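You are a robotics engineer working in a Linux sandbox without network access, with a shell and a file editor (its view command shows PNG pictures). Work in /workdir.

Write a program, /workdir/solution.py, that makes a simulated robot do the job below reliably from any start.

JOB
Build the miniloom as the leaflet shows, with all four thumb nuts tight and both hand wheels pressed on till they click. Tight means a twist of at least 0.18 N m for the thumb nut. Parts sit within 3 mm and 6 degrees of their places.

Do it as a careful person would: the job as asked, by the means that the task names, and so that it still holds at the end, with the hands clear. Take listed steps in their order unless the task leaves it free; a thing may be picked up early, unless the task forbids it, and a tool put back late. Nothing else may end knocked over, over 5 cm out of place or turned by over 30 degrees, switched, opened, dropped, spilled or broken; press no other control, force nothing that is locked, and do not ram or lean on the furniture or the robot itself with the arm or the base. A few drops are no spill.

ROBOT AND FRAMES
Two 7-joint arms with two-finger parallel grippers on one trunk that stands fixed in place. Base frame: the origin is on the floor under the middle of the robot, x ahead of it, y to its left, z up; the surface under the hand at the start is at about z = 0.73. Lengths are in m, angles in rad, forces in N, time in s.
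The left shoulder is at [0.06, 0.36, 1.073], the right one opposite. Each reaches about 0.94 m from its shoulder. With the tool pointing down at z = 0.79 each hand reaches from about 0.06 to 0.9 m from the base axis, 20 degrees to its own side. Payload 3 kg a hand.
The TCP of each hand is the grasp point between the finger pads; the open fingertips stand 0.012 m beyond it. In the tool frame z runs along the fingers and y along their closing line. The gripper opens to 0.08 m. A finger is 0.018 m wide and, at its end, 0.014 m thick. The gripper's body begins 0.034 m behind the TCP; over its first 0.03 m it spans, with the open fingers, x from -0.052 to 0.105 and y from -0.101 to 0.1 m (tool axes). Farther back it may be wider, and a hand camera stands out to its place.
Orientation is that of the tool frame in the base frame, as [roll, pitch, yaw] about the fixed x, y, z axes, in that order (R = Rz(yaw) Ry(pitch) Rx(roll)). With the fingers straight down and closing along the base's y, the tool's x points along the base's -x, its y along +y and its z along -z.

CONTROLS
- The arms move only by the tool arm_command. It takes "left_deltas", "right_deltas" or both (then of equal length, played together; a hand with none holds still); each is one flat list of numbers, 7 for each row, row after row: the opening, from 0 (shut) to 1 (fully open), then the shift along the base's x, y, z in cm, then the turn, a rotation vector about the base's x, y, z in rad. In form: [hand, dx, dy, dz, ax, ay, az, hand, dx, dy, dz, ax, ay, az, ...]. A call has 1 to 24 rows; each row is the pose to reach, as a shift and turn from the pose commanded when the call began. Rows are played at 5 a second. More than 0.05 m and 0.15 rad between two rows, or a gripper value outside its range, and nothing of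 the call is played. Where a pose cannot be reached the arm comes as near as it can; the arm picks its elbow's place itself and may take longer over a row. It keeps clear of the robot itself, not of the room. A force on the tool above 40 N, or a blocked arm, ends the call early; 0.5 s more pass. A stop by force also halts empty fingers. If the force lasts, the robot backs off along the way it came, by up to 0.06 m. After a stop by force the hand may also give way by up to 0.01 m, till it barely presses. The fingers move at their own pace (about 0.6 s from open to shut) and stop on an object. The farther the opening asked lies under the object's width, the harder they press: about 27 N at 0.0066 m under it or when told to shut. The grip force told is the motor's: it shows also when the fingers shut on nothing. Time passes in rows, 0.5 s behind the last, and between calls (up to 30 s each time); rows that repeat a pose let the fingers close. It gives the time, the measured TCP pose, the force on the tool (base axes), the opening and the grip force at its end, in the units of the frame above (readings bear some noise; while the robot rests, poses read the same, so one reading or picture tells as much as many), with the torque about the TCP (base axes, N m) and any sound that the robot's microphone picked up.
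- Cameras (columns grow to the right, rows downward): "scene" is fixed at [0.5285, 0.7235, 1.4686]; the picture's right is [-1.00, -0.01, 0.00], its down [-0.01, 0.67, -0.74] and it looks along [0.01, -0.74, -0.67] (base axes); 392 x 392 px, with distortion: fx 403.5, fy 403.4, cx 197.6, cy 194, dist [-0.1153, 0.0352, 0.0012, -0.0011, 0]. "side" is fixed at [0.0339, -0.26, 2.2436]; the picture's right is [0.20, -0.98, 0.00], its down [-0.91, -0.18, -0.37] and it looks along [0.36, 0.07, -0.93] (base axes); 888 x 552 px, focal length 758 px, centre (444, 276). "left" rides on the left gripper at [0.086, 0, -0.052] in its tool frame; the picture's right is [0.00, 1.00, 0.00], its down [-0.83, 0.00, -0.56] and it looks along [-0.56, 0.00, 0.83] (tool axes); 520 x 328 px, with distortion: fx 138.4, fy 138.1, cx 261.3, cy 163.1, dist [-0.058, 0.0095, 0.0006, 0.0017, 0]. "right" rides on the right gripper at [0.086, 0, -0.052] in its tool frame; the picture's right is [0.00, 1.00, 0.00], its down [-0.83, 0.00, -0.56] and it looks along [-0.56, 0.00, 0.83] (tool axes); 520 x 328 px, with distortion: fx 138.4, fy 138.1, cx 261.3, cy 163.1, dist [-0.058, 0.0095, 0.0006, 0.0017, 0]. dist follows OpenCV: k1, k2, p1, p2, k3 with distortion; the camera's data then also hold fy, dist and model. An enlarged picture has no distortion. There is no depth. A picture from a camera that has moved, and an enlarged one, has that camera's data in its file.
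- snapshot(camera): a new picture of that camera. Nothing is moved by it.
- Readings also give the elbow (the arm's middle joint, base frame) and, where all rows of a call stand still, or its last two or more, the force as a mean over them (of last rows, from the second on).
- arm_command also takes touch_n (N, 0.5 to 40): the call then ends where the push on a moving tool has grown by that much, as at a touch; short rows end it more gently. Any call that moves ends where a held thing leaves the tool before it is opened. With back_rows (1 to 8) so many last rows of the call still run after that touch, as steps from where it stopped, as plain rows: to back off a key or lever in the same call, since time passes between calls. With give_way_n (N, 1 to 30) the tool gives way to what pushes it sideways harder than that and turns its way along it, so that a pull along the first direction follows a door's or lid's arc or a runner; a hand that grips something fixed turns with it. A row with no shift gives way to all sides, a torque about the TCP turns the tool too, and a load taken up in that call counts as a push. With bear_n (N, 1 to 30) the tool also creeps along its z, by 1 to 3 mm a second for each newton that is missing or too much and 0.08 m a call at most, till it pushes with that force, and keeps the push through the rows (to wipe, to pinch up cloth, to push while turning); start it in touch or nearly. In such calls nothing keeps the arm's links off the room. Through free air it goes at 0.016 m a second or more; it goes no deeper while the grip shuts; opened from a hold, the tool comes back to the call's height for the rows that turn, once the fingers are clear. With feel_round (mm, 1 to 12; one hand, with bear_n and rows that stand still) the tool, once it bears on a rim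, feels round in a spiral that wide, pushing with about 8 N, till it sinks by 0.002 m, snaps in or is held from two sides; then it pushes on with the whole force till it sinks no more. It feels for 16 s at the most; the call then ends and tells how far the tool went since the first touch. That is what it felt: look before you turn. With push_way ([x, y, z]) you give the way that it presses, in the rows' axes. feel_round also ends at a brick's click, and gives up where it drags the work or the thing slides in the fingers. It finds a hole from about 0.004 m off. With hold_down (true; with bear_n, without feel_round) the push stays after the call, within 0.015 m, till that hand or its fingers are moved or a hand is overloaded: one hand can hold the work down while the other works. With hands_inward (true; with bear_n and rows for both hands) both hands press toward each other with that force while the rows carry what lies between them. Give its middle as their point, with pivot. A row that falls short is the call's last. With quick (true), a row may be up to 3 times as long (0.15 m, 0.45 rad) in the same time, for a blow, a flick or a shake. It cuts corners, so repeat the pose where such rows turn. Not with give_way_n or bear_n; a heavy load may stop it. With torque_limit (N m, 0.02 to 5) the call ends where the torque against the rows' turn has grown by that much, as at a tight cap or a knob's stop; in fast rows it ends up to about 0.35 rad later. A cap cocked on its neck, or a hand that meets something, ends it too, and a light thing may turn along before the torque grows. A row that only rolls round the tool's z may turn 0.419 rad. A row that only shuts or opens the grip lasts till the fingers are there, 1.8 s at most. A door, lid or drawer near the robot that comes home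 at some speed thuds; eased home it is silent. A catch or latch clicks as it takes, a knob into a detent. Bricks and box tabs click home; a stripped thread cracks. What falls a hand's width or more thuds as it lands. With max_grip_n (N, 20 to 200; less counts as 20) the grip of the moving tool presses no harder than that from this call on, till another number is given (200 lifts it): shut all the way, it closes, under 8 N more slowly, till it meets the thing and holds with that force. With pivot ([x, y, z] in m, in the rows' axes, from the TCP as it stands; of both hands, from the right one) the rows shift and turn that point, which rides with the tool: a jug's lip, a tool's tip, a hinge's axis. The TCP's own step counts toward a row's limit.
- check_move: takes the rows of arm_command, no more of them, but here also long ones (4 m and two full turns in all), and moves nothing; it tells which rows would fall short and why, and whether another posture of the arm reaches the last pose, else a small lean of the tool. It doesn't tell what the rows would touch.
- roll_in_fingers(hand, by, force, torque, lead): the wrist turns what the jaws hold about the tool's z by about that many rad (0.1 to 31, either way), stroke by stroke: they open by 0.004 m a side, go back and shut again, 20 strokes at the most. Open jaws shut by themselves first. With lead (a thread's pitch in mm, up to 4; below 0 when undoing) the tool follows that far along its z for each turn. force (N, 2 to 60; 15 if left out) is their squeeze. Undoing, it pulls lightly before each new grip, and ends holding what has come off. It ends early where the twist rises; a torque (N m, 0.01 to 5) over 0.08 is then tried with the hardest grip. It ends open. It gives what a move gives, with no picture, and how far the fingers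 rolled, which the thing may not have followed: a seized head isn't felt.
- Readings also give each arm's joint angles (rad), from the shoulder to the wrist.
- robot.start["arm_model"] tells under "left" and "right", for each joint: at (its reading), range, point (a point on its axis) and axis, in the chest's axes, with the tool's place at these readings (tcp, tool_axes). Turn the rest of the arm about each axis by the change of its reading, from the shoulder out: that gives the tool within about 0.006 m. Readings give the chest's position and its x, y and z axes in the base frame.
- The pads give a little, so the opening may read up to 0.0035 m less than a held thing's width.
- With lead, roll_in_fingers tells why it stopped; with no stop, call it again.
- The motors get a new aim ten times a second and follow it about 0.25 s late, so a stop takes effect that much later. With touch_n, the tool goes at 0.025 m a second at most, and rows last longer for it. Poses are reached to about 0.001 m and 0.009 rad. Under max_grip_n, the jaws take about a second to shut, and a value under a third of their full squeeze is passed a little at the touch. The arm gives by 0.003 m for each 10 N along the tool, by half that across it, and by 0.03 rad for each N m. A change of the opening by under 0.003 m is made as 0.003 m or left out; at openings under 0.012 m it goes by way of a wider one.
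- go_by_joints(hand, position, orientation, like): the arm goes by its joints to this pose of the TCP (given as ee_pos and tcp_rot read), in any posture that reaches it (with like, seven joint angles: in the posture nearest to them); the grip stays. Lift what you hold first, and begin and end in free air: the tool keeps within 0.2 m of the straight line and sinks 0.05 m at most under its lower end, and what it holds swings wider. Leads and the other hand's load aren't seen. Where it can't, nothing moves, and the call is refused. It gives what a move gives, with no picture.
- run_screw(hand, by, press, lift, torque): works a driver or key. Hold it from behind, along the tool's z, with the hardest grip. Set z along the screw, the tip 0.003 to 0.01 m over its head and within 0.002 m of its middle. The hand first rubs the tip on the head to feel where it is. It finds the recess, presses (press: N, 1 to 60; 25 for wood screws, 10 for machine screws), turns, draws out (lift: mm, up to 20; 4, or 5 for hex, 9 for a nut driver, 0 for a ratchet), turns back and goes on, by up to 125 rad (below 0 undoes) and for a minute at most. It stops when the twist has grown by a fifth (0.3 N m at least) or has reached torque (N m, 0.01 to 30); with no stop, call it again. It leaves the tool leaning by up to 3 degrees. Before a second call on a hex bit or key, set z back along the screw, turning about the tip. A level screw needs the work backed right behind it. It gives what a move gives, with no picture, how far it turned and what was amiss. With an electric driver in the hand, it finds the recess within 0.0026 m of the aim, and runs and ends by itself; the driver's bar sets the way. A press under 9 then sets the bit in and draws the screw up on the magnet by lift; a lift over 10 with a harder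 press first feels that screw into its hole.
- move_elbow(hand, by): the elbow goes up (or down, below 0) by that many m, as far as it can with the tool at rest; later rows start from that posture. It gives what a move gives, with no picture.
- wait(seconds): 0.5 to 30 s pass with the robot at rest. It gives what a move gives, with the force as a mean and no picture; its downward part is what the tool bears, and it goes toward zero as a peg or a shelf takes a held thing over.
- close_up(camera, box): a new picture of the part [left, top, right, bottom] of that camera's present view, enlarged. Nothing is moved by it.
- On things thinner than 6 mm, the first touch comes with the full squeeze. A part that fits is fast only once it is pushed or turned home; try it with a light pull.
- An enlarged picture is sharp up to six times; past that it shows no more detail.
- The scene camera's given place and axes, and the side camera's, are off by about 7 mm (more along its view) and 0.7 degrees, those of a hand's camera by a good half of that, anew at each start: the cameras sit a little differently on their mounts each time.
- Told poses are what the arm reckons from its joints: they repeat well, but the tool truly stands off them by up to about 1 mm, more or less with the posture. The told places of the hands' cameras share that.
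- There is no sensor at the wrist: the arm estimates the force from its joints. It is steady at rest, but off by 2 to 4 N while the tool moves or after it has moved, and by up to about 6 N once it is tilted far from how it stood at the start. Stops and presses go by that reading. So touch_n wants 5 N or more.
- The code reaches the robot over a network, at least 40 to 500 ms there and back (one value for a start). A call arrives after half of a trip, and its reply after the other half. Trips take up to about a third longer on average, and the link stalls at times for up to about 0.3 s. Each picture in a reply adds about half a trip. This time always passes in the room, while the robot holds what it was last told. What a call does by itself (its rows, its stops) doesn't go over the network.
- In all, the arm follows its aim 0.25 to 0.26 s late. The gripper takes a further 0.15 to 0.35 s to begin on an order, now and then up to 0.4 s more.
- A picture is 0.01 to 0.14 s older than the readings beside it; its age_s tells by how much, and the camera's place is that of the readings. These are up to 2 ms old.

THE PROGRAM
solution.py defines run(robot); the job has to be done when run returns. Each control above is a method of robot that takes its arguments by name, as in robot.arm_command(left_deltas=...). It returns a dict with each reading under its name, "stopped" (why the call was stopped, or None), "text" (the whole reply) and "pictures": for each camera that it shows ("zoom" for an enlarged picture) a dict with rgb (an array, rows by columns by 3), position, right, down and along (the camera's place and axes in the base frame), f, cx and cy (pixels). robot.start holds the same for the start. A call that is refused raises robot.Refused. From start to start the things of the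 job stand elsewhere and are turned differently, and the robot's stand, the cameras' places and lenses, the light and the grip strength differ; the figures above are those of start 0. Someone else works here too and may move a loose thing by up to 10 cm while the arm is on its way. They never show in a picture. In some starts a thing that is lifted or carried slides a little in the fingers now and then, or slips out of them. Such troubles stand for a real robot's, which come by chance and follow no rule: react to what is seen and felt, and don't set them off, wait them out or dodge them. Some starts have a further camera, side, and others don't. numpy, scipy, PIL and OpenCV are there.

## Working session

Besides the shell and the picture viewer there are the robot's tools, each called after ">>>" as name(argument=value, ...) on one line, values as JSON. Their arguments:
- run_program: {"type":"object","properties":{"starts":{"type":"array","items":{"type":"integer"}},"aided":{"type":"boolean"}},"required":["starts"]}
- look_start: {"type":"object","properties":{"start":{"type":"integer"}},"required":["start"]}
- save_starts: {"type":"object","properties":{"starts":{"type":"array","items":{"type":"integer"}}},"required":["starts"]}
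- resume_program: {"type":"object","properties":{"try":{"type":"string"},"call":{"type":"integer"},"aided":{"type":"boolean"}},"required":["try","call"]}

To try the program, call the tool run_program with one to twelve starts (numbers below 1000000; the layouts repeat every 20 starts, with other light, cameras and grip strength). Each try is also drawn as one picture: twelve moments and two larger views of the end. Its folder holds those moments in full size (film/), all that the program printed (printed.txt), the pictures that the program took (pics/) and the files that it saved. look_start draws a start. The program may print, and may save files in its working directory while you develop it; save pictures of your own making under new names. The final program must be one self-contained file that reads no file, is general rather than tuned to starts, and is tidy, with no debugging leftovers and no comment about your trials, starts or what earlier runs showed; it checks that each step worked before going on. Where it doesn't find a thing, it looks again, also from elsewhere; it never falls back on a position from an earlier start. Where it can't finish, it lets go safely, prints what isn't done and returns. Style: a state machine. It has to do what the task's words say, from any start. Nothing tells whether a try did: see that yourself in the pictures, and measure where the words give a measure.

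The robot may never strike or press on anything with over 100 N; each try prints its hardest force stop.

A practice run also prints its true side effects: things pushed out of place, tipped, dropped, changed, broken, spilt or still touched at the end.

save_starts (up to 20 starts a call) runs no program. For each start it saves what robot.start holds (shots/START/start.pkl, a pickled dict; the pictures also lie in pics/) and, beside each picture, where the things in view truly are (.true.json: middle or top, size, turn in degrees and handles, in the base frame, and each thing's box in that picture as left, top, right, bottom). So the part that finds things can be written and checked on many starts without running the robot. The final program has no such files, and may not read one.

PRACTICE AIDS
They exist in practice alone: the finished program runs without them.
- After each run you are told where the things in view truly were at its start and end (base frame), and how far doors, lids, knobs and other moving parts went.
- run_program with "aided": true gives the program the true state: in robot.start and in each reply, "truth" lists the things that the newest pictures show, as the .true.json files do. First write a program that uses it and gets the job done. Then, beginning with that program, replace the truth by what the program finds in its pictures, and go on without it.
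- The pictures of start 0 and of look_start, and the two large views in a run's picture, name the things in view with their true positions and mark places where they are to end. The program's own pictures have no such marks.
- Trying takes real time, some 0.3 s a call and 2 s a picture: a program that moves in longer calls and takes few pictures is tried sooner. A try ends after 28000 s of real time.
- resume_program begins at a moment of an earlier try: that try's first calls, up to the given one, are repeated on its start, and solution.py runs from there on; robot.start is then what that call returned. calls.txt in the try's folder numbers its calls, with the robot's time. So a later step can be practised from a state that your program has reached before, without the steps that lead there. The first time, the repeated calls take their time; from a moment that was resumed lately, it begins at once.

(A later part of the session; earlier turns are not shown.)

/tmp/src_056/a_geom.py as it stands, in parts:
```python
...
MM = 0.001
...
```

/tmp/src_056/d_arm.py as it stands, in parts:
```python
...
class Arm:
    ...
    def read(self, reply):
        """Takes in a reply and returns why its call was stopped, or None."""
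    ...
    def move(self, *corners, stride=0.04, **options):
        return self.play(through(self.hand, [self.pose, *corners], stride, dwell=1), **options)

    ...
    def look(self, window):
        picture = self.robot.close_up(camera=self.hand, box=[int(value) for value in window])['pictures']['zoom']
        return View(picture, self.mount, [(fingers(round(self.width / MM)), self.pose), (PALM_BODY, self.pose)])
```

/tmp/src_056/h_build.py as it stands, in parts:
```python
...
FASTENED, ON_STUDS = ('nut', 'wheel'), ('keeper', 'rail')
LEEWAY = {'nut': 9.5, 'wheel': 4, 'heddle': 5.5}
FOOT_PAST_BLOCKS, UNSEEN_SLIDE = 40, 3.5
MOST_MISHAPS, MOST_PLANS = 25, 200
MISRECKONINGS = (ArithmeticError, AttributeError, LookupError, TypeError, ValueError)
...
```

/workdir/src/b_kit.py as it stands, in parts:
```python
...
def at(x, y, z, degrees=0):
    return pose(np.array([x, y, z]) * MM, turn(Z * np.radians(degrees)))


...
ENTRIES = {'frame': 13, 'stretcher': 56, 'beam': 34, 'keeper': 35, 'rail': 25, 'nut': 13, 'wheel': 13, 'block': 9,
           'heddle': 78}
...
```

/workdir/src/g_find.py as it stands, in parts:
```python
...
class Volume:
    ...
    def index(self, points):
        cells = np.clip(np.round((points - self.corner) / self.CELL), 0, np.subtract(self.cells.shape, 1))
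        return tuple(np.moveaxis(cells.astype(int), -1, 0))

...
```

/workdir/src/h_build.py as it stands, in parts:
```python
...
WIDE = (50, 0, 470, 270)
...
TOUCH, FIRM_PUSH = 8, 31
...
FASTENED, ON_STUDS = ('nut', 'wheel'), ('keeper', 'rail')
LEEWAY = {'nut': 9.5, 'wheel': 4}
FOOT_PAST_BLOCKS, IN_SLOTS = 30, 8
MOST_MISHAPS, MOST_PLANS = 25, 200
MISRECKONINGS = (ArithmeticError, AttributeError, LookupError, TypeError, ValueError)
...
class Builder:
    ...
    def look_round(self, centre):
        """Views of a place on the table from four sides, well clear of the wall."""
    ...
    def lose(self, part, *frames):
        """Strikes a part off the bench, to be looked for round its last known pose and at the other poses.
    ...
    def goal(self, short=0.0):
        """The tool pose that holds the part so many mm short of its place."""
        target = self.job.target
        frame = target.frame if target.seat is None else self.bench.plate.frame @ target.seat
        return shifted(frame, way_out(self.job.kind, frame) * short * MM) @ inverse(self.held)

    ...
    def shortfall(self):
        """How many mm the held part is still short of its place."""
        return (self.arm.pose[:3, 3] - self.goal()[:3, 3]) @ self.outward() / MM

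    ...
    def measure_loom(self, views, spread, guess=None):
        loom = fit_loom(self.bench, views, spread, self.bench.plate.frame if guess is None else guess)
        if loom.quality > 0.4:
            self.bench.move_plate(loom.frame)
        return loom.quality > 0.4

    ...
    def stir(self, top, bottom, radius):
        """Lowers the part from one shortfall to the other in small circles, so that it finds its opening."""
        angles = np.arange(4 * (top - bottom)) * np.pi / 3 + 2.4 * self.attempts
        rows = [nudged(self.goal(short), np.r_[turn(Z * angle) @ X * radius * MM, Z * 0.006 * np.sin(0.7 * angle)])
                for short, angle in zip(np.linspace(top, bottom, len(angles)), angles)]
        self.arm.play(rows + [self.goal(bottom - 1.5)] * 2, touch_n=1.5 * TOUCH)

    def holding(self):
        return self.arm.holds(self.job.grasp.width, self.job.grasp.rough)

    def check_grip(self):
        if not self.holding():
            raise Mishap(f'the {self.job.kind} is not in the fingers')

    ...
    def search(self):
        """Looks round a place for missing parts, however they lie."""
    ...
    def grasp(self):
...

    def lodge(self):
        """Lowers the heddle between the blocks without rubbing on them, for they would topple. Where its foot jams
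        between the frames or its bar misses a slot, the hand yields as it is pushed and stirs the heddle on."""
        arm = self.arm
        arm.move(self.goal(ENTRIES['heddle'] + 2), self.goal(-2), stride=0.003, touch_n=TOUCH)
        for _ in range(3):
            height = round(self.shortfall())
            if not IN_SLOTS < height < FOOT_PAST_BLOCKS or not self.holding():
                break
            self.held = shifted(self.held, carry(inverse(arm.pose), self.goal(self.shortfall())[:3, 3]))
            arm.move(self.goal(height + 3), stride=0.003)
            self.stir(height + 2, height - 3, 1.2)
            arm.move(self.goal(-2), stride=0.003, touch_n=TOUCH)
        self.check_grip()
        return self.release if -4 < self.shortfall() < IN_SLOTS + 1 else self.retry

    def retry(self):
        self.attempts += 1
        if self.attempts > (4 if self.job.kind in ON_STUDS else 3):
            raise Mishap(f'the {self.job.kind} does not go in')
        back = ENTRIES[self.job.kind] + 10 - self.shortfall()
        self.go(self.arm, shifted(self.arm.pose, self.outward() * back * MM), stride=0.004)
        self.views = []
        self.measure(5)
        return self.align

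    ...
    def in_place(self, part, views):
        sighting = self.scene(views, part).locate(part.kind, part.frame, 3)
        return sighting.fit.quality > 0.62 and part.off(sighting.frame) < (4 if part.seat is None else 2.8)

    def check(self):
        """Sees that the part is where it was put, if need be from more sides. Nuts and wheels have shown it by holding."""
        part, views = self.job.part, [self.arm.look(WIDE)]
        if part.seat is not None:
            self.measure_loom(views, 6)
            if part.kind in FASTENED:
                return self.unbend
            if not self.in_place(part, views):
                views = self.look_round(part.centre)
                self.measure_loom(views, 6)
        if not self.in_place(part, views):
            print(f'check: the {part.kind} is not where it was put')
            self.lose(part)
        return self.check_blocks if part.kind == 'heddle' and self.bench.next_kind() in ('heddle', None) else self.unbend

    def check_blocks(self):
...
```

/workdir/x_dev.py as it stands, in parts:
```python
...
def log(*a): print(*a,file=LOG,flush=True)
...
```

```bash
cd /workdir && python3 - <<'E'
import glob,re
# statistics of heddle insertions in dev runs: stops and lateral errors
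for d in sorted(glob.glob('runs/0[3-5]*_start*')):
    try: L=open(d+'/log.txt').read().split('\n')
    except: continue
    if d.startswith('runs/057') or d.startswith('runs/058'): continue
    idx=[i for i,l in enumerate(L) if '== ' in l and ' heddle ' in l and 'ASIDE' not in l]
    if not idx: continue
    i=idx[0]; out=[L[i].split('== ')[1][:30]]
    for l in L[i+1:]:
        if '== ' in l: break
        if l.startswith('      at'): out.append(l.strip()[3:])
        if 'feel:' in l: out.append('F')
        if ' retry ' in l: out.append('RETRY')
        if ' release ' in l: out.append('rel '+re.search(r'short (\S+)',l).group(1))
    print(d[5:],' '.join(out)[:230])
E
```

```text
033_start101 right heddle mid -25 pitch 0 c [-0.1, 0.3, 2.7] rel 2.7
033_start109 right heddle mid -25 pitch 0 c [0.8, 1.0, 2.8] rel 3.5
033_start110 right heddle mid -25 pitch 0 c [0.3, 0.4, 1.5] rel 1.5
033_start111 right heddle mid -25 pitch 0 c [0.7, -2.5, 26.8] F [-0.2, -4.0, 4.5] rel 5.3
033_start112 right heddle mid -25 pitch 0 c [0.1, 0.5, 2.2] rel 2.2
033_start113 right heddle mid -25 pitch 0 c [0.1, 0.5, 2.2] rel 2.2
033_start115 right heddle mid -25 pitch 0 c [0.7, -2.0, 19.1] [0.8, -2.6, 18.2] F rel 1.3
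033_start116 right heddle mid -25 pitch 0 c [0.0, 0.2, 1.9] rel 1.9
033_start117 right heddle mid -25 pitch 0 c [0.9, 0.5, 1.8] rel 1.8
033_start119 right heddle mid -25 pitch 0 c [-0.1, 0.5, 2.7] rel 2.7
034_start121 right heddle mid -25 pitch 0 c [0.2, 0.9, 2.3] rel 2.3
034_start122 right heddle mid -25 pitch 0 c [0.3, -0.3, 2.4] rel 2.4
034_start124 right heddle mid -25 pitch 0 c [0.2, -0.5, 2.1] rel 2.1
034_start125 right heddle mid -25 pitch 0 c [-0.2, -0.3, 2.2] rel 2.2
034_start126 right heddle mid -25 pitch 0 c [0.7, -2.3, 19.1] [0.6, -1.9, 18.6] F [-0.6, -7.0, 6.8] F [0.9, -2.8, 1.1] rel 1.1
034_start127 right heddle mid -25 pitch 0 c [0.1, 0.1, 2.8] rel 2.8
034_start128 right heddle mid -25 pitch 0 c [-0.0, -2.4, 16.3] F [0.9, -2.9, 0.2] rel 0.2
034_start131 right heddle mid -25 pitch 0 c [0.5, 0.3, 3.0] rel 3.0
034_start147 right heddle mid -25 pitch 0 c [-0.4, -0.3, 14.7] F [-0.7, 0.3, 2.7] rel 2.7
035_start123 right heddle mid -25 pitch 0 c [-0.5, 2.9, 9.8] F [0.2, 6.9, 0.9] rel 3.7
036_start129 right heddle mid -25 pitch 0 c [0.3, 0.2, 2.5] rel 2.5
036_start130 right heddle mid -25 pitch 0 c [0.4, 0.8, 2.9] rel 2.9
036_start132 right heddle mid -25 pitch 0 c [0.8, 0.9, 1.8] rel 2.6
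036_start133 right heddle mid -25 pitch 0 c [-0.4, 0.3, 2.9] rel 2.9
036_start134 right heddle mid -25 pitch 0 c [0.4, -0.7, 2.0] rel 2.0
036_start135 right heddle mid -25 pitch 0 c rel 1.5
036_start136 right heddle mid -25 pitch 0 c [0.2, 0.4, 0.5] rel 0.5
036_start137 right heddle mid -25 pitch 0 c [0.1, 1.2, 3.3] rel 3.7
036_start138 right heddle mid -25 pitch 0 c [-0.0, 0.2, 2.3] rel 2.3
036_start140 right heddle mid -25 pitch 0 c [0.7, -1.9, 4.8] rel 6.0
036_start163 right heddle mid -25 pitch 0 c [0.4, -2.8, 18.3] [0.6, -2.7, 18.0] F [0.0, -3.2, 1.5] rel 1.8
036_start183 right heddle mid -25 pitch 0 c [1.0, -2.4, 19.4] [1.2, -2.7, 18.9] F [1.4, -5.9, 7.2] F [-0.1, -3.0, 1.7] rel 3.1
043_start303 right heddle mid -25 pitch 0 c [-0.7, -0.2, 15.0] F [0.1, -4.3, 7.8] F [1.1, -2.8, 2.3] rel 2.9
043_start308 right heddle mid -25 pitch 0 c rel 1.7
043_start324 right heddle mid -25 pitch 0 c rel -1.9
043_start332 right heddle mid -25 pitch 0 c [0.3, -0.2, 6.9] F RETRY [-0.3, -2.6, 10.6] F [0.2, -1.8, -1.1] rel -0.1
043_start366 right heddle mid -25 pitch 0 c rel 1.3
043_start374 right heddle mid -25 pitch 0 c [0.2, 0.3, 1.5] rel 1.5
043_start375 right heddle mid -25 pitch 0 c [-0.2, 0.6, 2.3] rel 2.3
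043_start380 right heddle mid -25 pitch 0 c [0.1, 0.4, 2.7] rel 2.7
043_start394 right heddle mid -25 pitch 0 c [0.7, -3.0, 12.5] F [0.2, 1.7, 0.9] rel 2.5
043_start399 right heddle mid -25 pitch 0 c [0.7, -0.2, 2.4] rel 2.4
046_start500 right heddle mid -25 pitch 0 c
046_start501 right heddle mid -25 pitch 0 c [-0.3, 0.5, 2.4] rel 2.4
046_start502 right heddle mid -25 pitch 0 c [0.2, 0.1, 3.1] rel 3.1
046_start504 right heddle mid -25 pitch 0 c
046_start505 right heddle mid -25 pitch 0 c
046_start506 right heddle mid -25 pitch 0 c
046_start508 right heddle mid -25 pitch 0 c
046_start509 right heddle mid -25 pitch 0 c
046_start510 right heddle mid -25 pitch 0 c
046_start513 right heddle mid -25 pitch 0 c
046_start515 right heddle mid -25 pitch 0 c
048_start450 right heddle mid -25 pitch 0 c [-0.2, -0.1, 2.7] rel 2.7
049_start450 right heddle mid -25 pitch 0 c [0.5, -0.2, 4.8] rel 4.8
050_start460 right heddle mid -25 pitch 0 c rel 2.4
050_start463 right heddle mid -25 pitch 0 c [0.1, -1.8, 18.8] [0.3, -2.0, 18.4] F [-0.1, -2.7, 1.4] rel 2.1
050_start467 right heddle mid -25 pitch 0 c [-0.1, 1.0, 2.0] rel 2.0
050_start470 right heddle mid -25 pitch 0 c [0.2, 0.4, 2.9] rel 2.9
050_start471 right heddle mid -25 pitch 0 c [0.6, 1.7, 1.9] rel 1.8
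050_start472 right heddle mid -25 pitch 0 c [-0.4, -0.0, 2.1] rel 2.1
050_start474 right heddle mid -25 pitch 0 c [0.3, 0.3, 2.6] rel 2.6
050_start475 right heddle mid -25 pitch 0 c [0.7, -2.4, 17.8] [1.2, -2.3, 17.9] F rel 4.0
050_start476 right heddle mid -25 pitch 0 c [0.3, 1.2, 2.1] rel 2.2
050_start477 right heddle mid -25 pitch 0 c [0.0, -0.1, 2.6] rel 2.6
050_start478 right heddle mid -25 pitch 0 c rel -0.9
050_start479 right heddle mid -25 pitch 0 c [-1.7, 5.8, 5.8] F rel 4.2
054_start442 right heddle mid -25 pitch 0 c [81.4, -383.4, -46.7]
054_start450 right heddle mid -25 pitch 0 c [0.2, 0.4, 2.6] rel 2.6
054_start451 right heddle mid -25 pitch 0 c [0.1, 1.3, 1.9] rel 2.3
054_start463 right heddle mid -25 pitch 0 c [0.3, 1.2, 12.1] F [-0.1, 5.1, 0.8] rel 1.7
054_start478 right heddle mid -25 pitch 0 c rel 1.8
054_start479 right heddle mid -25 pitch 0 c [1.1, -2.9, 18.7] [0.7, -2.6, 18.8] F [0.9, -3.4, 1.9] rel 2.8
054_start480 right heddle mid -25 pitch 0 c [0.4, 0.2, 2.8] rel 2.8
054_start485 right heddle mid -25 pitch 0 c [0.2, 0.9, 2.7] rel 2.7
054_start492 right heddle mid -25 pitch 0 c rel 2.3
054_start493 right heddle mid -25 pitch 0 c [-0.3, 0.7, 2.9] rel 2.9
054_start494 right heddle mid -25 pitch 0 c [-0.6, 0.2, 10.4] F [-0.3, 3.4, 2.2] rel 2.7
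055_start487 right heddle mid -25 pitch 0 c [-0.1, -1.6, 0.6] rel 0.5
```

```bash
cd /workdir && grep -E "CYCLE|INJECT|TRUTH|   at|lodge|release|retry|held|centre" runs/058_start523/log.txt | cut -c1-170 | sed -n 1,400p | tail -290
```

```text
   TRUTH  block [0.7, -181.8] z754 tilt90 |  block [129.4, 144.1] z745 tilt70 | heddle [-7.3, -5.8] z841 tilt21
   held [0.91, 0.78] 87 [0.2, -0.1, -0.1, -0.2, 0.6, 0.3]
57 t1822 r122 release short 1.3 err [0.3, -0.3, 0.0, 1.4, -0.6, -2.3] F [-1.3, -2.0, 7.1] w 7.6
   held [0.97, 0.94] 79 [0.5, 0.0, 0.1, 0.3, 2.3, -0.4]
   held [0.93, 0.91] 79 [-0.4, 0.0, 0.1, -0.4, -1.9, 0.5]
      at [-0.0, 0.4, 9.1]
   stop: stopped in row 3 (left hand): it sank and bears again, or is held from two sides; the commanded pose is now th
   feel: the left tool went since the first touch: [0.0002, -0.0009, -0.009] | stops so far: 5, the hardest at 60 N | stopped in row 3 (left hand): it sank and bears agai
      at [0.3, -0.6, 0.3]
84 t1876 r185 release short 0.3 err [0.3, -0.6, 0.0, -12.8, 1.6, -2.0] F [0.2, 0.6, -0.2] w 36.0
   held [0.89, 0.85] 89 [-1.1, -0.5, -0.7, 0.1, -2.1, -0.1]
   held [0.96, 0.91] 72 [0.0, -0.4, 1.3, -0.3, -3.5, -0.3]
   held [0.97, 0.9] 74 [-0.9, 0.1, -0.3, -0.1, 1.5, 0.5]
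   held [0.98, 0.89] 72 [-0.4, 0.1, 0.3, -0.2, 3.5, 0.0]
136 t1973 r295 release short 0.1 err [-0.0, -0.5, 0.0, 0.0, -6.4, 0.2] F [-1.5, 2.0, 3.5] w 15.8
   held [0.93, 0.73] 96 [1.3, -0.5, -0.1, -0.2, 3.2, -1.4]
   held [0.98, 0.79] 99 [0.3, -0.2, -0.2, -0.1, 3.1, 0.2]
158 t2016 r332 lodge short 80.8 err [0.3, 0.2, 0.0, 4.2, -3.0, 0.2] F [-0.2, -2.8, 1.9] w 7.6
      at [0.1, -0.6, 20.3]
      at [-0.3, 1.1, 1.0]
163 t2030 r378 release short 1.0 err [-0.3, 1.1, 0.0, -1.5, 2.5, -0.7] F [0.2, -2.0, 3.0] w 7.6
165 t2034 r384 centre 
   TRUTH  block [-0.1, -90.1] z847 tilt0 |  block [-0.0, 89.2] z847 tilt0 | heddle [-0.6, 1.0] z841 tilt0
CYCLE (0, 0, 0, 0, 0, 0)
   held [0.93, 0.74] 96 [0.1, -0.6, -0.2, -0.2, 5.6, -1.6]
   held [0.98, 0.79] 100 [0.2, -0.1, -0.2, -0.1, 3.6, 0.4]
   INJECT (0, 0, 0, 0, 0, 0)
197 t2088 r433 lodge short 80.1 err [0.1, 0.3, 0.0, 1.2, -3.3, -3.9] F [2.6, -1.9, 1.9] w 7.6
      at [0.6, -1.3, 18.5]
      at [1.4, -0.8, 17.6]
      at [1.5, 0.1, 17.9]
      at [0.9, -0.4, 17.2]
      at [1.0, -0.1, 17.7]
      at [0.1, 0.1, 17.6]
      at [0.4, 0.2, 14.3]
208 t2116 r550 retry short 14.3 err [0.4, 0.2, 0.0, 1.2, -3.3, -5.9] F [1.3, -1.5, 3.8] w 7.6
   held [0.05, 0.03] 203 [0.9, 0.1, 0.0, -0.0, -1.0, 0.3]
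   held [0.06, 0.03] 184 [0.0, 0.0, -0.0, -0.0, 0.3, 0.1]
213 t2129 r571 lodge short 81.1 err [-0.5, 0.3, 0.0, -2.3, -2.5, 8.3] F [1.1, -0.6, 3.2] w 7.6
      at [0.5, 0.1, 13.9]
      at [0.3, 0.1, 13.7]
      at [0.5, 2.5, 10.8]
      at [-0.9, 0.5, 9.0]
224 t2158 r679 release short 9.0 err [-0.9, 0.5, 0.0, -9.3, -3.1, -2.6] F [0.6, -0.2, 0.6] w 7.6
226 t2162 r684 centre 
   TRUTH  block [1.0, -89.1] z848 tilt1 |  block [-0.1, 90.1] z848 tilt1 | heddle [1.4, 2.1] z848 tilt5
   TRUTH  block [0.9, -89.2] z848 tilt1 |  block [-0.1, 89.9] z848 tilt1 | heddle [1.3, 1.9] z848 tilt5
   held [1.0, 0.74] 100 [0.8, 0.5, -0.1, 0.1, 2.4, 2.1]
   held [1.0, 0.74] 113 [0.1, -0.3, 0.0, 0.0, 1.4, -1.6]
279 t2251 r745 lodge short 80.2 err [-0.8, -0.3, 0.0, -1.4, 2.3, -2.3] F [-0.5, 0.2, 0.2] w 7.6
      at [-0.1, 0.2, 1.8]
281 t2259 r756 release short 1.8 err [-0.1, 0.2, 0.0, -3.4, 2.4, -3.3] F [0.5, -0.5, 0.4] w 7.6
283 t2263 r760 centre 
   TRUTH  block [1.0, -90.1] z847 tilt0 |  block [1.0, 90.2] z847 tilt0 | heddle [0.5, 0.0] z841 tilt0
CYCLE (1.2, 0, 0, 0, 0, 0)
   held [0.92, 0.73] 97 [1.1, -0.7, -0.0, -0.2, 4.6, 0.6]
   held [0.97, 0.78] 100 [0.1, 0.1, -0.2, 0.0, 2.8, 0.7]
   INJECT (1.2, 0, 0, 0, 0, 0)
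302 t2292 r784 lodge short 80.5 err [0.7, -0.2, 0.0, 6.6, 0.6, -5.0] F [-1.4, -2.8, 1.4] w 7.6
      at [0.1, -1.8, 20.2]
      at [0.6, -0.4, 19.1]
      at [0.9, -1.2, 17.9]
310 t2314 r856 release short 0.6 err [-0.4, 0.6, 0.0, -8.5, -0.8, -5.0] F [-1.3, -1.3, 6.9] w 7.6
312 t2320 r864 centre 
   TRUTH  block [1.0, -89.1] z847 tilt0 |  block [1.0, 90.2] z847 tilt0 | heddle [1.5, 0.1] z841 tilt0
CYCLE (2, 0, 0, 0, 0, 0)
   held [0.96, 0.76] 97 [0.8, -0.8, -0.1, -0.2, 3.0, -2.5]
   held [0.98, 0.79] 99 [-0.1, 0.1, -0.2, -0.1, 2.7, 1.0]
   INJECT (2, 0, 0, 0, 0, 0)
328 t2339 r887 lodge short 80.3 err [0.9, 0.0, 0.0, -2.0, 0.5, -0.0] F [0.1, -1.1, 1.2] w 7.6
      at [0.1, -1.5, 25.6]
      at [0.6, -0.5, 20.6]
      at [0.1, -2.1, 16.6]
      at [0.9, 0.3, 16.8]
      at [1.0, -1.3, 14.4]
338 t2366 r989 retry short 14.4 err [1.0, -1.3, 0.0, 7.3, 6.2, 5.0] F [1.6, -3.6, 1.6] w 7.6
   held [0.94, 0.66] 98 [0.5, -0.8, -2.0, -0.2, -83.2, -3.2]
   held [0.91, 0.62] 95 [0.3, -0.1, -0.1, 0.1, 4.8, 2.1]
343 t2375 r1006 lodge short 80.4 err [-0.0, -0.5, 0.0, -0.1, 3.3, -4.7] F [0.6, -1.0, 2.3] w 7.6
345 t2382 r1029 release short 0.0 err [0.3, 0.5, 0.0, 9.8, 1.6, 5.4] F [-2.0, -1.7, 7.1] w 7.6
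347 t2387 r1035 centre 
   TRUTH  block [1.0, -90.1] z847 tilt0 |  block [-0.0, 90.1] z847 tilt0 | heddle [0.5, -1.0] z841 tilt0
CYCLE (-2, 0, 0, 0, 0, 0)
   held [0.97, 0.72] 99 [1.2, -0.6, -2.7, -0.5, -116.2, -4.1]
   held [0.98, 0.76] 95 [0.6, 0.2, -0.2, -0.1, 3.6, 2.1]
   INJECT (-2, 0, 0, 0, 0, 0)
362 t2405 r1060 lodge short 80.3 err [-0.2, -0.4, 0.0, -4.2, 3.1, 2.3] F [-0.8, -1.1, 3.0] w 7.6
      at [0.0, 1.1, 0.5]
364 t2413 r1074 release short 0.5 err [0.0, 1.1, 0.0, 1.5, -4.3, 1.2] F [0.0, -1.4, 5.4] w 7.6
366 t2417 r1079 centre 
   TRUTH  block [0.9, -89.1] z847 tilt0 |  block [1.0, 90.2] z847 tilt0 | heddle [1.5, 0.1] z841 tilt0
CYCLE (-3, 0, 0, 0, 0, 0)
   held [0.97, 0.75] 100 [1.1, -0.7, -1.4, -0.5, -63.9, -3.3]
   held [1.0, 0.78] 96 [0.5, 0.1, -0.1, -0.1, 3.4, 2.3]
   INJECT (-3, 0, 0, 0, 0, 0)
381 t2435 r1104 lodge short 80.7 err [-0.4, -0.6, 0.0, 0.1, -0.9, 1.7] F [-0.2, -2.3, 1.7] w 7.6
383 t2443 r1126 release short 0.3 err [0.2, 0.3, 0.0, -4.9, -0.7, 1.7] F [0.4, -1.9, 6.9] w 7.6
385 t2448 r1132 centre 
   TRUTH  block [1.0, -90.1] z847 tilt0 |  block [1.0, 90.2] z847 tilt0 | heddle [0.6, -2.0] z841 tilt0
CYCLE (0, 1.3, 0, 0, 0, 0)
   held [0.99, 0.75] 101 [1.3, -0.5, -2.2, -0.4, -97.9, -3.8]
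   held [0.99, 0.77] 95 [0.4, -0.3, -0.1, -0.2, 2.6, 1.6]
   INJECT (0, 1.3, 0, 0, 0, 0)
401 t2467 r1158 lodge short 80.2 err [1.1, -0.1, 0.0, 2.6, 3.4, -2.9] F [0.0, -0.4, 3.0] w 7.6
      at [-0.1, -1.4, 18.2]
      at [0.6, -0.9, 16.5]
      at [1.0, -1.1, 16.0]
      at [0.0, 0.8, 0.6]
409 t2489 r1217 release short 0.6 err [0.0, 0.8, -0.0, -9.7, -3.1, 3.8] F [1.1, -3.3, 3.1] w 7.6
411 t2493 r1220 centre 
   TRUTH  block [0.1, -90.6] z847 tilt0 |  block [-0.0, 89.6] z847 tilt0 | heddle [0.6, -1.5] z841 tilt0
CYCLE (0, -1.3, 0, 0, 0, 0)
   held [0.98, 0.74] 100 [1.2, -0.3, -2.4, -0.4, -102.7, -3.1]
   held [1.0, 0.75] 86 [0.6, -0.1, -0.1, -0.2, 3.1, 1.3]
   INJECT (0, -1.3, 0, 0, 0, 0)
427 t2513 r1245 lodge short 80.8 err [0.4, 0.5, 0.0, -4.8, 0.4, -2.1] F [0.1, -0.9, 2.0] w 7.6
      at [0.4, -1.1, 19.3]
      at [-0.1, 0.1, 14.8]
      at [-0.5, 0.3, 1.1]
435 t2535 r1307 release short 1.1 err [-0.5, 0.3, 0.0, -2.0, -3.7, -1.7] F [1.0, -2.5, 4.3] w 7.6
437 t2539 r1311 centre 
   TRUTH  block [1.0, -89.6] z847 tilt0 |  block [1.0, 89.7] z847 tilt0 | heddle [0.5, -0.5] z841 tilt0
CYCLE (0, 0, 0, 0, 0, 12)
   held [0.92, 0.73] 97 [0.8, -0.8, -0.0, -0.2, 4.2, -0.4]
   held [0.97, 0.78] 100 [0.4, -0.2, -0.2, -0.1, 2.0, -0.6]
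   INJECT (0, 0, 0, 0, 0, 12)
453 t2558 r1331 lodge short 79.9 err [0.6, -0.1, 0.0, -0.2, -1.5, 3.3] F [-0.3, -2.2, 0.7] w 7.6
      at [0.3, -1.2, 18.9]
458 t2573 r1372 release short 0.5 err [-0.3, 1.0, 0.0, -1.2, -1.4, -3.7] F [-0.7, -2.8, 7.0] w 7.6
460 t2578 r1378 centre 
   TRUTH  block [0.9, -89.6] z847 tilt0 |  block [0.1, 89.6] z847 tilt0 | heddle [0.5, 0.5] z841 tilt0
CYCLE (0, 0, 0, 0, 20, 0)
   held [0.95, 0.76] 97 [0.2, -0.6, -0.2, -0.2, 4.0, -2.3]
   held [0.99, 0.79] 99 [0.1, 0.0, -0.2, -0.1, 3.8, 0.8]
   INJECT (0, 0, 0, 0, 20, 0)
475 t2596 r1397 lodge short 81.2 err [-0.2, -0.9, 0.0, 5.0, -4.0, 0.6] F [0.6, -0.3, 3.2] w 7.6
477 t2604 r1409 release short 0.3 err [0.4, 0.8, 0.0, 5.3, 1.2, -1.5] F [0.2, -3.2, 7.3] w 7.6
479 t2608 r1414 centre 
   TRUTH  block [0.9, -89.6] z847 tilt0 |  block [1.1, 89.7] z847 tilt0 | heddle [1.4, 1.6] z841 tilt0
CYCLE (0, 0, 0, 0, -20, 0)
   held [0.95, 0.76] 96 [0.4, -0.8, -0.1, -0.3, 5.3, -1.1]
   held [0.99, 0.8] 98 [0.2, -0.0, -0.2, -0.1, 3.6, 0.9]
   INJECT (0, 0, 0, 0, -20, 0)
495 t2628 r1438 lodge short 81.0 err [-0.4, -0.4, 0.0, -1.5, 2.1, -0.1] F [-1.4, -0.9, 2.4] w 7.6
      at [0.2, -1.0, 20.1]
      at [1.1, -1.0, 18.9]
      at [1.6, -1.2, 18.3]
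      at [0.3, -0.1, 12.2]
      at [0.4, -2.3, 7.3]
506 t2656 r1535 release short 7.3 err [0.4, -2.3, 0.0, -1.6, 0.1, -0.2] F [2.1, -7.7, 4.4] w 7.6
508 t2660 r1540 centre 
   TRUTH  block [-0.0, -90.1] z848 tilt0 |  block [0.1, 89.1] z848 tilt1 | heddle [1.6, -1.9] z848 tilt4
   TRUTH  block [-0.1, -90.1] z848 tilt0 |  block [-0.1, 89.1] z848 tilt1 | heddle [1.5, -2.0] z848 tilt4
   held [1.0, 0.74] 98 [-0.4, 0.2, -0.1, 0.1, 2.4, 1.9]
   held [1.0, 0.75] 102 [0.3, -0.0, 0.0, 0.1, 1.0, -0.7]
619 t2960 r1828 lodge short 79.8 err [-0.4, 0.2, 0.0, -3.0, -0.2, -6.3] F [0.7, -0.7, -0.1] w 7.6
      at [-0.1, -0.2, 1.8]
621 t2967 r1842 release short 1.8 err [-0.1, -0.2, 0.0, -5.0, -0.1, 1.7] F [-1.7, -0.7, 1.1] w 7.6
623 t2972 r1847 centre 
   TRUTH  block [1.0, -90.1] z847 tilt0 |  block [1.1, 89.2] z847 tilt0 | heddle [0.5, -1.0] z841 tilt0
CYCLE (1.5, 1, 0, 0, 0, -6)
   held [0.98, 0.74] 99 [1.0, -0.5, -2.2, -0.5, -95.9, -3.7]
   held [1.0, 0.77] 95 [0.5, -0.1, -0.1, -0.2, 2.5, 2.3]
   INJECT (1.5, 1, 0, 0, 0, -6)
642 t3001 r1883 lodge short 80.3 err [0.6, -0.4, 0.0, 6.1, 1.2, -1.7] F [0.5, -0.8, 3.7] w 7.6
      at [0.7, -1.9, 19.4]
      at [0.7, -0.5, 18.8]
      at [0.9, -1.3, 17.6]
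650 t3022 r1956 release short 0.5 err [-0.3, 0.0, 0.0, -11.9, 1.1, -0.6] F [0.4, -3.5, 7.1] w 7.6
652 t3027 r1962 centre 
   TRUTH  block [1.0, -90.1] z847 tilt0 |  block [1.0, 90.2] z847 tilt0 | heddle [0.6, -2.0] z841 tilt0
CYCLE (-2, -1, 0, 0, 0, 6)
   held [0.97, 0.73] 100 [1.0, -0.3, -2.5, -0.4, -110.4, -3.3]
   held [0.99, 0.76] 93 [1.0, -0.2, -0.8, -0.0, -23.9, 1.0]
   INJECT (-2, -1, 0, 0, 0, 6)
669 t3048 r1991 lodge short 79.9 err [-0.5, -0.0, 0.0, 4.1, 1.2, -4.9] F [2.6, -1.2, 2.7] w 7.6
      at [0.6, 2.4, 12.9]
      at [0.3, 3.5, 8.9]
      at [-0.3, 0.8, 8.9]
      at [-0.1, -2.1, -0.0]
680 t3078 r2110 release short -0.0 err [-0.1, -2.1, 0.0, -1.9, 1.5, 1.1] F [-0.6, -1.0, 2.7] w 7.6
682 t3082 r2116 centre 
   TRUTH  block [-0.5, -89.6] z847 tilt0 |  block [0.5, 89.6] z847 tilt0 | heddle [-0.1, 2.5] z841 tilt0
CYCLE (2.8, 0, 0, 0, 0, 0)
   held [0.59, 0.57] 145 [-0.1, -0.9, -0.1, -0.2, 7.0, -1.5]
   held [0.98, 0.8] 99 [-0.5, 0.0, -0.2, -0.0, 6.4, 1.1]
   INJECT (2.8, 0, 0, 0, 0, 0)
698 t3102 r2142 lodge short 79.9 err [-0.4, 0.0, 0.0, 2.4, 3.4, 5.4] F [0.7, -0.1, 3.5] w 7.6
      at [0.6, -1.6, 22.9]
      at [0.2, -0.6, 21.9]
      at [0.3, -1.9, 20.1]
      at [0.6, -0.4, 12.6]
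      at [-1.0, 1.1, 1.1]
708 t3130 r2248 release short 1.1 err [-1.0, 1.1, 0.0, -1.7, 1.6, 0.4] F [2.1, 0.7, 4.0] w 7.6
710 t3134 r2251 centre 
   TRUTH  block [0.5, -90.1] z847 tilt0 |  block [0.5, 89.1] z847 tilt0 | heddle [1.0, 0.1] z841 tilt0
CYCLE (-3, 0, 0, 0, -45, 0)
   held [0.95, 0.76] 96 [0.1, -0.6, -0.2, -0.2, 3.0, -2.0]
   held [0.99, 0.8] 98 [0.3, -0.2, -0.2, -0.2, 2.4, 0.3]
   INJECT (-3, 0, 0, 0, -45, 0)
726 t3154 r2273 lodge short 80.3 err [-0.1, 0.2, 0.0, -1.7, -6.3, -5.6] F [1.0, -1.1, 3.0] w 7.6
      at [0.8, -2.1, 13.9]
      at [-0.4, 1.2, 1.3]
731 t3169 r2335 release short 1.3 err [-0.4, 1.2, 0.0, 2.2, -8.5, 0.3] F [2.3, 0.7, 4.2] w 7.6
733 t3173 r2340 centre 
   TRUTH  block [0.4, -90.1] z847 tilt0 |  block [0.6, 90.1] z847 tilt0 | heddle [1.1, -2.9] z841 tilt0
CYCLE (3, 0, 0, 0, 25, 0)
   held [0.98, 0.73] 98 [0.6, -0.7, -2.4, -0.4, -103.6, -4.2]
   held [0.99, 0.77] 95 [0.6, 0.1, -0.1, -0.2, 3.3, 2.2]
   INJECT (3, 0, 0, 0, 25, 0)
749 t3193 r2370 lodge short 81.1 err [-0.3, -0.6, 0.0, 2.9, -4.3, 0.1] F [1.1, -1.6, 2.5] w 7.6
      at [0.7, -1.0, 22.3]
      at [0.9, -1.0, 21.0]
      at [1.1, -1.1, 20.7]
      at [0.3, -0.3, 14.5]
      at [0.4, -0.2, 13.3]
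      at [0.4, -0.3, 13.3]
759 t3221 r2454 retry short 13.3 err [0.4, -0.3, 0.0, 5.4, 4.7, 3.9] F [1.0, -1.9, 3.4] w 7.6
   held [0.24, 0.2] 186 [-0.5, -1.5, 0.2, 0.5, -3.1, -5.5]
   held [0.99, 0.75] 83 [-0.1, -0.2, -0.2, -0.3, 3.6, 3.2]
764 t3230 r2467 lodge short 79.6 err [-0.3, -0.2, 0.0, 4.1, 4.0, -3.7] F [2.6, -0.7, 4.1] w 7.6
766 t3238 r2480 release short -0.3 err [-0.1, 0.7, 0.0, 2.9, 0.1, -0.2] F [-0.4, -1.9, 6.3] w 7.6
768 t3242 r2485 centre 
   TRUTH  block [0.5, -90.1] z847 tilt0 |  block [0.5, 90.1] z847 tilt0 | heddle [0.9, 1.0] z841 tilt0
CYCLE (1, 0, 0, 12, 0, 0)
   held [0.95, 0.76] 96 [-0.1, -0.5, -0.2, -0.2, 4.0, -1.7]
   held [0.99, 0.8] 98 [0.1, 0.1, -0.2, -0.1, 4.5, 0.8]
   INJECT (1, 0, 0, 12, 0, 0)
783 t3261 r2513 lodge short 80.3 err [0.1, 0.2, 0.0, 3.9, -4.7, 1.0] F [-0.1, -0.5, 3.0] w 7.6
      at [0.5, -1.0, 20.1]
      at [0.8, -0.8, 19.2]
      at [0.8, -1.1, 18.5]
      at [-0.6, 0.5, 0.5]
791 t3283 r2599 release short 0.5 err [-0.6, 0.5, 0.0, -10.3, -7.0, -0.0] F [-0.5, -1.5, 3.4] w 7.6
793 t3287 r2603 centre 
   TRUTH  block [0.4, -90.1] z847 tilt0 |  block [0.6, 90.1] z847 tilt0 | heddle [1.0, 0.0] z841 tilt0
```

```bash
cd /workdir && cat ed.py && python3 - <<'E'
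from ed import *
p='src/h_build.py'
s=open(p).read()
a=s.index("    def lodge(self):"); b=s.index("    def retry(self):")
s=s[:a]+'''    def lodge(self):
        """Lowers the heddle between the blocks without feeling round on them, for they would topple. Its foot jams
        if the end far from the fingers rubs, so the hand keeps to its own side and gives way along the heddle."""
        arm = self.arm
        self.held = self.held @ at(-OWN_SIDE * np.sign(self.job.grasp.tool[0, 3]), 0, 0)
        arm.move(self.goal(ENTRIES['heddle'] + 2), self.goal(-2), stride=0.003, touch_n=TOUCH)
        for _ in range(4):
            height = self.shortfall()
            if not LEEWAY['heddle'] < height < FOOT_PAST_BLOCKS or not self.holding():
                break
            pushed = (arm.pose - self.goal(height))[:3, 3] @ (arm.pose @ self.held)[:3, 0] / MM
            self.held = self.held @ at(-pushed - np.clip(pushed, -1, 1), 0, 0)
            arm.move(self.goal(height + 3), stride=0.003)
            if height < BAR_ON_BLOCKS:
                self.stir(round(height) + 2, round(height) - 3, 1.2)
            arm.move(self.goal(-2), stride=0.003, touch_n=TOUCH)
        self.check_grip()
        return self.release if -4 < self.shortfall() < LEEWAY['heddle'] + 1.5 * self.attempts else self.retry

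'''+s[b:]
s=s.replace("LEEWAY = {'nut': 9.5, 'wheel': 4}\nFOOT_PAST_BLOCKS, IN_SLOTS = 30, 8\n","LEEWAY = {'nut': 9.5, 'wheel': 4, 'heddle': 5.5}\nFOOT_PAST_BLOCKS, BAR_ON_BLOCKS, OWN_SIDE = 30, 16, 0.7\n")
a=s.index("        part, views = self.job.part, [self.arm.look(WIDE)]\n        if part.seat is not None:"); b=s.index("        return self.check_blocks if")
s=s[:a]+'''        part, views = self.job.part, [self.arm.look(WIDE)]
        fitted = part.seat is not None
        if fitted:
            self.measure_loom(views, 6)
        placed = fitted and part.kind in FASTENED or self.in_place(part, views)
        if fitted and not placed:
            views = self.look_round(part.centre)
            self.measure_loom(views, 6)
            placed = self.in_place(part, views)
        if not placed:
            print(f'check: the {part.kind} is not where it was put')
            self.lose(part)
'''+s[b:]
open(p,'w').write(s)
E
./build.sh && python3 lint.py; cat dev.py; grep -n "def locate" -A22 src/g_find.py; grep -n "def off" -A8 src/e_bench.py; grep -n "locate block" -A1 runs/058_start523/log.txt | head -40
```

```text
def ed(p,*pairs):
    p='/workdir/'+p; s=open(p).read()
    for a,b in zip(pairs[::2],pairs[1::2]):
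        assert s.count(a)>=1,('missing',a)
        s=s.replace(a,b)
    open(p,'w').write(s)
def sub(p,start,end,new):
    p='/workdir/'+p; s=open(p).read(); i=s.index(start); j=s.index(end,i+1) if end else len(s)
    open(p,'w').write(s[:i]+new+s[j:])
undefined set() unused set()
self? set() long [] 2356
import glob,json,os,sys
for _f in sorted(glob.glob('/workdir/src/*.py')): exec(compile(open(_f).read(),_f,'exec'))
from mont import mont
def pic(f):
    j=json.load(open(f[:-3]+'json')); j['rgb']=cv2.imread(f)[...,::-1].copy(); return j
def ray(v,px):
    d=np.r_[(np.array(px)-v.centre)/v.focal,1]; return v.camera[:3,:3]@d
def hit(v,px,axis,val):
    d=ray(v,px); return v.eye+d*(val-v.eye[axis])/d[axis]
def overlay(v,bodies,s=2,others=()):
    im=cv2.resize(v.rgb[...,::-1].astype(np.uint8),None,fx=s,fy=s,interpolation=cv2.INTER_CUBIC)
    for i,(sh,T) in enumerate(bodies):
        e=Edges(v,sh,T,[b for k,b in enumerate(bodies) if k!=i]+list(others))
        px=v.project(carry(T,sh.points[e.index]))[0]
        for p,o in zip(px,e.outline): cv2.circle(im,tuple(np.int32(((p+.5)*s-.5)*16)),12,(255,0,255) if o else (255,255,0),-1,cv2.LINE_AA,4)
    return im
def ortho(v,origin,u,w,ur,wr,ppm=4,grid=10):
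    a=np.arange(ur[0]*ppm,ur[1]*ppm)/ppm; b=np.arange(wr[1]*ppm,wr[0]*ppm,-1)/ppm
    P=np.array(origin)+MM*(a[None,:,None]*np.array(u)+b[:,None,None]*np.array(w))
    px,ok=v.project(P); im=(sample(v.rgb,px)*ok[...,None])[...,::-1].astype(np.uint8).copy(); o=im.copy()
    for i,x in enumerate(a):
        if x%grid==0: o[:,i]=255; cv2.putText(im,f'{x:.0f}',(i+1,10),0,0.33,(0,255,255),1) if x%(2*grid)==0 else 0
    for i,x in enumerate(b):
        if x%grid==0: o[i]=255; cv2.putText(im,f'{x:.0f}',(1,i-1),0,0.33,(0,255,255),1)
    return cv2.addWeighted(im,0.8,o,0.2,0)
import pickle
Grasp.rough=False
def state(run,call):
    class U(pickle.Unpickler):
        def persistent_load(s,p): return None if p[0]=='robot' else globals()[p[1]] if p[0]=='class' else SHAPES[p[1]] if p[0]=='shape' else np.zeros(p[1],np.float32)
    return U(open(glob.glob(f'/workdir/runs/{run}*/s{call:03d}.pkl')[0],'rb')).load()[0]
def r1(x,n=1): return np.round(np.asarray(x,float),n).tolist()
CAM=pose((.086,0,-.052),np.array([[0,1,0],[-.829,0,-.559],[-.559,0,.829]]).T)
def views_of(run,a,b,B,hands=None):
    d=glob.glob(f'/workdir/runs/{run}*')[0]; out=[]
    if os.path.exists(d+'/looks.pkl'):
        f=open(d+'/looks.pkl','rb'); L=[]
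        while f.peek(1): L.append(pickle.load(f))
        J={f:json.load(open(f)) for f in glob.glob(d+'/pics/*.json') if 'true' not in f}
        for n,meta,mount,tool,width in L:
            if a<n<=b:
                f=min(J,key=lambda f:length(np.subtract(J[f]['position'],meta['position']))+abs(J[f]['cx']-meta['cx'])+abs(J[f].get('age_s',0)-meta.get('age_s',0))+length(np.subtract(J[f]['right'],meta['right'])))
                v=View(pic(f[:-4]+'png'),mount,[(fingers(round(width*1e3)),tool),(PALM_BODY,tool)]); v.n=n; out.append(v)
        return out
    calls=[int(l.split()[0]) for l in open(d+'/calls.txt') if 'close_up' in l or 'snapshot' in l]
    for n,f in zip(calls,sorted(f for f in glob.glob(d+'/pics/*.png') if '/000_' not in f)):
        if a<n<=b:
            v=View(pic(f)); tool=v.told@inverse(CAM); h={'L':'left','R':'right'}[hands[len(out)]]
            v.remount(B.arms[h].mount); v.blockers=[(fingers(80),tool),(PALM_BODY,tool)]; v.n=n; out.append(v)
    return out
KN={'side frame':'frame','keeper strip':'keeper','cross rail':'rail','loom beam':'beam','heddle block':'block','stretcher':'stretcher','small heddle':'heddle','thumb nut':'nut','hand wheel':'wheel'}
def true_body(t):
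    k=KN[t['name']]; yaw=t['yaw']+{'frame':90,'keeper':90,'beam':-90,'block':90,'wheel':180}.get(k,0)
    R=turn(Z*np.radians(yaw)); c=SHAPES[k].corners; mid=(c.min(0)+c.max(0))/2
    b=Body(k,pose(np.array(t['centre'])-R@mid,R)); b.t=t; return b
def looks(run):
    f=open(glob.glob(f'/workdir/runs/{run}*')[0]+'/looks.pkl','rb'); L=[]
    while f.peek(1): L.append(pickle.load(f))
    return L
def truth_of(run,a,b):
    T={(t['name'],tuple(np.round(t['centre'],2))):t for n,m,*_ in looks(run) if a<n<=b for t in m['truth'] or () if t['name'] in KN}
    return [true_body(t) for t in T.values()]
def steps(run):
    return [(int(l.split()[0]),l.split()[3]) for l in open(glob.glob(f'/workdir/runs/{run}*')[0]+'/log.txt') if l[:1].isdigit()]
def spans(run,name):
    S=steps(run); return [(a,b) for (a,n),(b,_) in zip(S,S[1:]) if n==name]
def tile(ims,cols,w,out='pics/a.jpg'):
    ims=[cv2.resize(i,(w,int(w*ims[0].shape[0]/ims[0].shape[1])),interpolation=cv2.INTER_AREA) for i in ims]; ims+=[ims[0]*0]*(-len(ims)%cols)
    cv2.imwrite('/workdir/'+out,np.vstack([np.hstack(ims[i:i+cols]) for i in range(0,len(ims),cols)]))
bgr=lambda v:v.rgb[...,::-1].astype(np.uint8)
179:    def locate(self, kind, frame, spread):
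180-        """Fits a part near `frame`, within `spread` mm. If it lies level, or is seen from one side only,
181-        just its place and turn on the table are fitted."""
182-        planar = np.abs(frame[2, :3]).max() > 0.9999 or len(self.views) < 3
183-        axes = np.eye(3) if planar else frame[:3, :3]
184-        reach = np.ptp(carry(frame, SHAPES[kind].corners) @ axes, axis=0) / 2
185-        swing = np.degrees(1.5 * spread * MM / np.sqrt(reach @ reach - reach ** 2))
186-        freedom = np.r_[spread, spread, spread, swing] * ((1, 1, 0.1, 1e-3, 1e-3, 1) if planar else 1)
187-        found = fit([(SHAPES[kind], ALONE)], frame, self.nearest(frame[:3, 3]), self.known, freedom,
188-                    np.geomspace(0.8 * spread, 1.5, 5 if planar else 8), axes, slack=0.6 if len(self.views) < 3 else 1.2)
189-        collar_up = kind == 'nut' and found.frame[2, 2] < -0.9
190-        return Sighting(found, self.support(kind, found.frame), FAINT_EDGES * collar_up)
191-
192-    def at_rest(self, kind, frame, spread):
193-        """A sighting near `frame`, laid flat if it nearly is. It is the less sure the more it floats or sinks in."""
194-        sighting = self.locate(kind, frame, spread)
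195-        flat = settled(kind, sighting.frame)
196-        if length(flat[2] - sighting.frame[2]) > 0.03 or abs(flat[2, 3] - sighting.frame[2, 3]) > MM:
197-            sighting = self.locate(kind, flat, 3)
198-        sighting.frame = settled(kind, sighting.frame)
199-        skin = Body(kind, sighting.frame).skin
200-        gaps = [max(body.shape.distance(carry(inverse(body.frame), skin)).min(), 0) for body in self.known]
201-        sighting.sure -= np.clip(0.05 * (abs(min(gaps + [skin[:, 2].min() - TABLE_Z])) / MM - 1.5), 0, 0.3)
30:    def off(self, frame):
31-        """How many mm its ends lie from where they would in that pose."""
32-        ends = self.shape.corners * X
33-        return length(carry(frame, ends) - carry(self.frame, ends)).max() / MM
34-
35-
36-def overlaps(body, others):
37-    points = body.skin[::3]
38-    return any(length(other.centre - body.centre) < 5 * MM or length(other.centre - body.centre) < 0.45
3:   locate block [0.16, 0.33, -0.28] [-2.1, -1.2, -0.0, 0.0, -0.0, 7.2]
4-      weakest 0.26 4
5:   locate block [0.19, 0.38, -0.14] [0.8, -0.4, -0.0, 0.0, -0.0, -2.8]
6-      weakest 0.14 4
--
47:   locate block [0.96, 0.98, 0.91] [-0.4, 1.4, -0.3, -0.0, 0.0, -5.1]
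48-69 t1843 r137 grasp 
--
67:   locate block [0.62, 0.94, -0.31] [0.0, 0.1, 0.0, -0.0, -0.0, -3.7]
68-      weakest 0.92 1
69:   locate block [0.62, 0.94, -0.31] [0.0, 0.1, 0.0, -0.0, -0.0, -3.7]
70-      weakest 0.92 1
--
75:   locate block [0.37, 0.43, 0.36] [0.5, 0.5, -0.1, -0.0, -0.0, -19.1]
76-96 t1895 r201 plan 
--
85:   locate block [0.64, 0.86, 0.03] [0.2, 0.7, -0.1, -0.0, -0.0, -1.8]
86-112 t1920 r221 grasp 
--
103:   locate block [0.65, 0.94, -0.2] [-0.2, -0.3, 0.0, 0.0, -0.0, -4.1]
104-      weakest 0.92 1
105:   locate block [0.65, 0.94, -0.2] [-0.2, -0.3, 0.0, 0.0, -0.0, -4.1]
106-      weakest 0.92 1
--
139:   locate block [0.73, 0.92, 0.2] [-0.1, -0.0, 0.0, -0.0, -0.0, -13.1]
140-      weakest 0.9 4
141:   locate block [0.77, 0.9, 0.43] [0.1, -0.1, 0.0, 0.0, 0.0, -1.4]
142-      weakest 0.85 4
--
205:   locate block [0.57, 0.75, 0.1] [0.1, 0.4, 0.0, 0.0, 0.0, 10.9]
206-      weakest 0.69 4
207:   locate block [0.6, 0.74, 0.24] [0.2, 0.4, 0.0, -0.0, 0.0, -38.4]
208-      weakest 0.69 4
--
461:   locate block [0.56, 0.72, 0.15] [0.2, -0.7, 0.0, 0.0, 0.0, -5.5]
462-      weakest 0.67 4
463:   locate block [0.62, 0.75, 0.26] [-0.0, -0.5, -0.0, 0.0, -0.0, -15.3]
464-      weakest 0.72 4
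```

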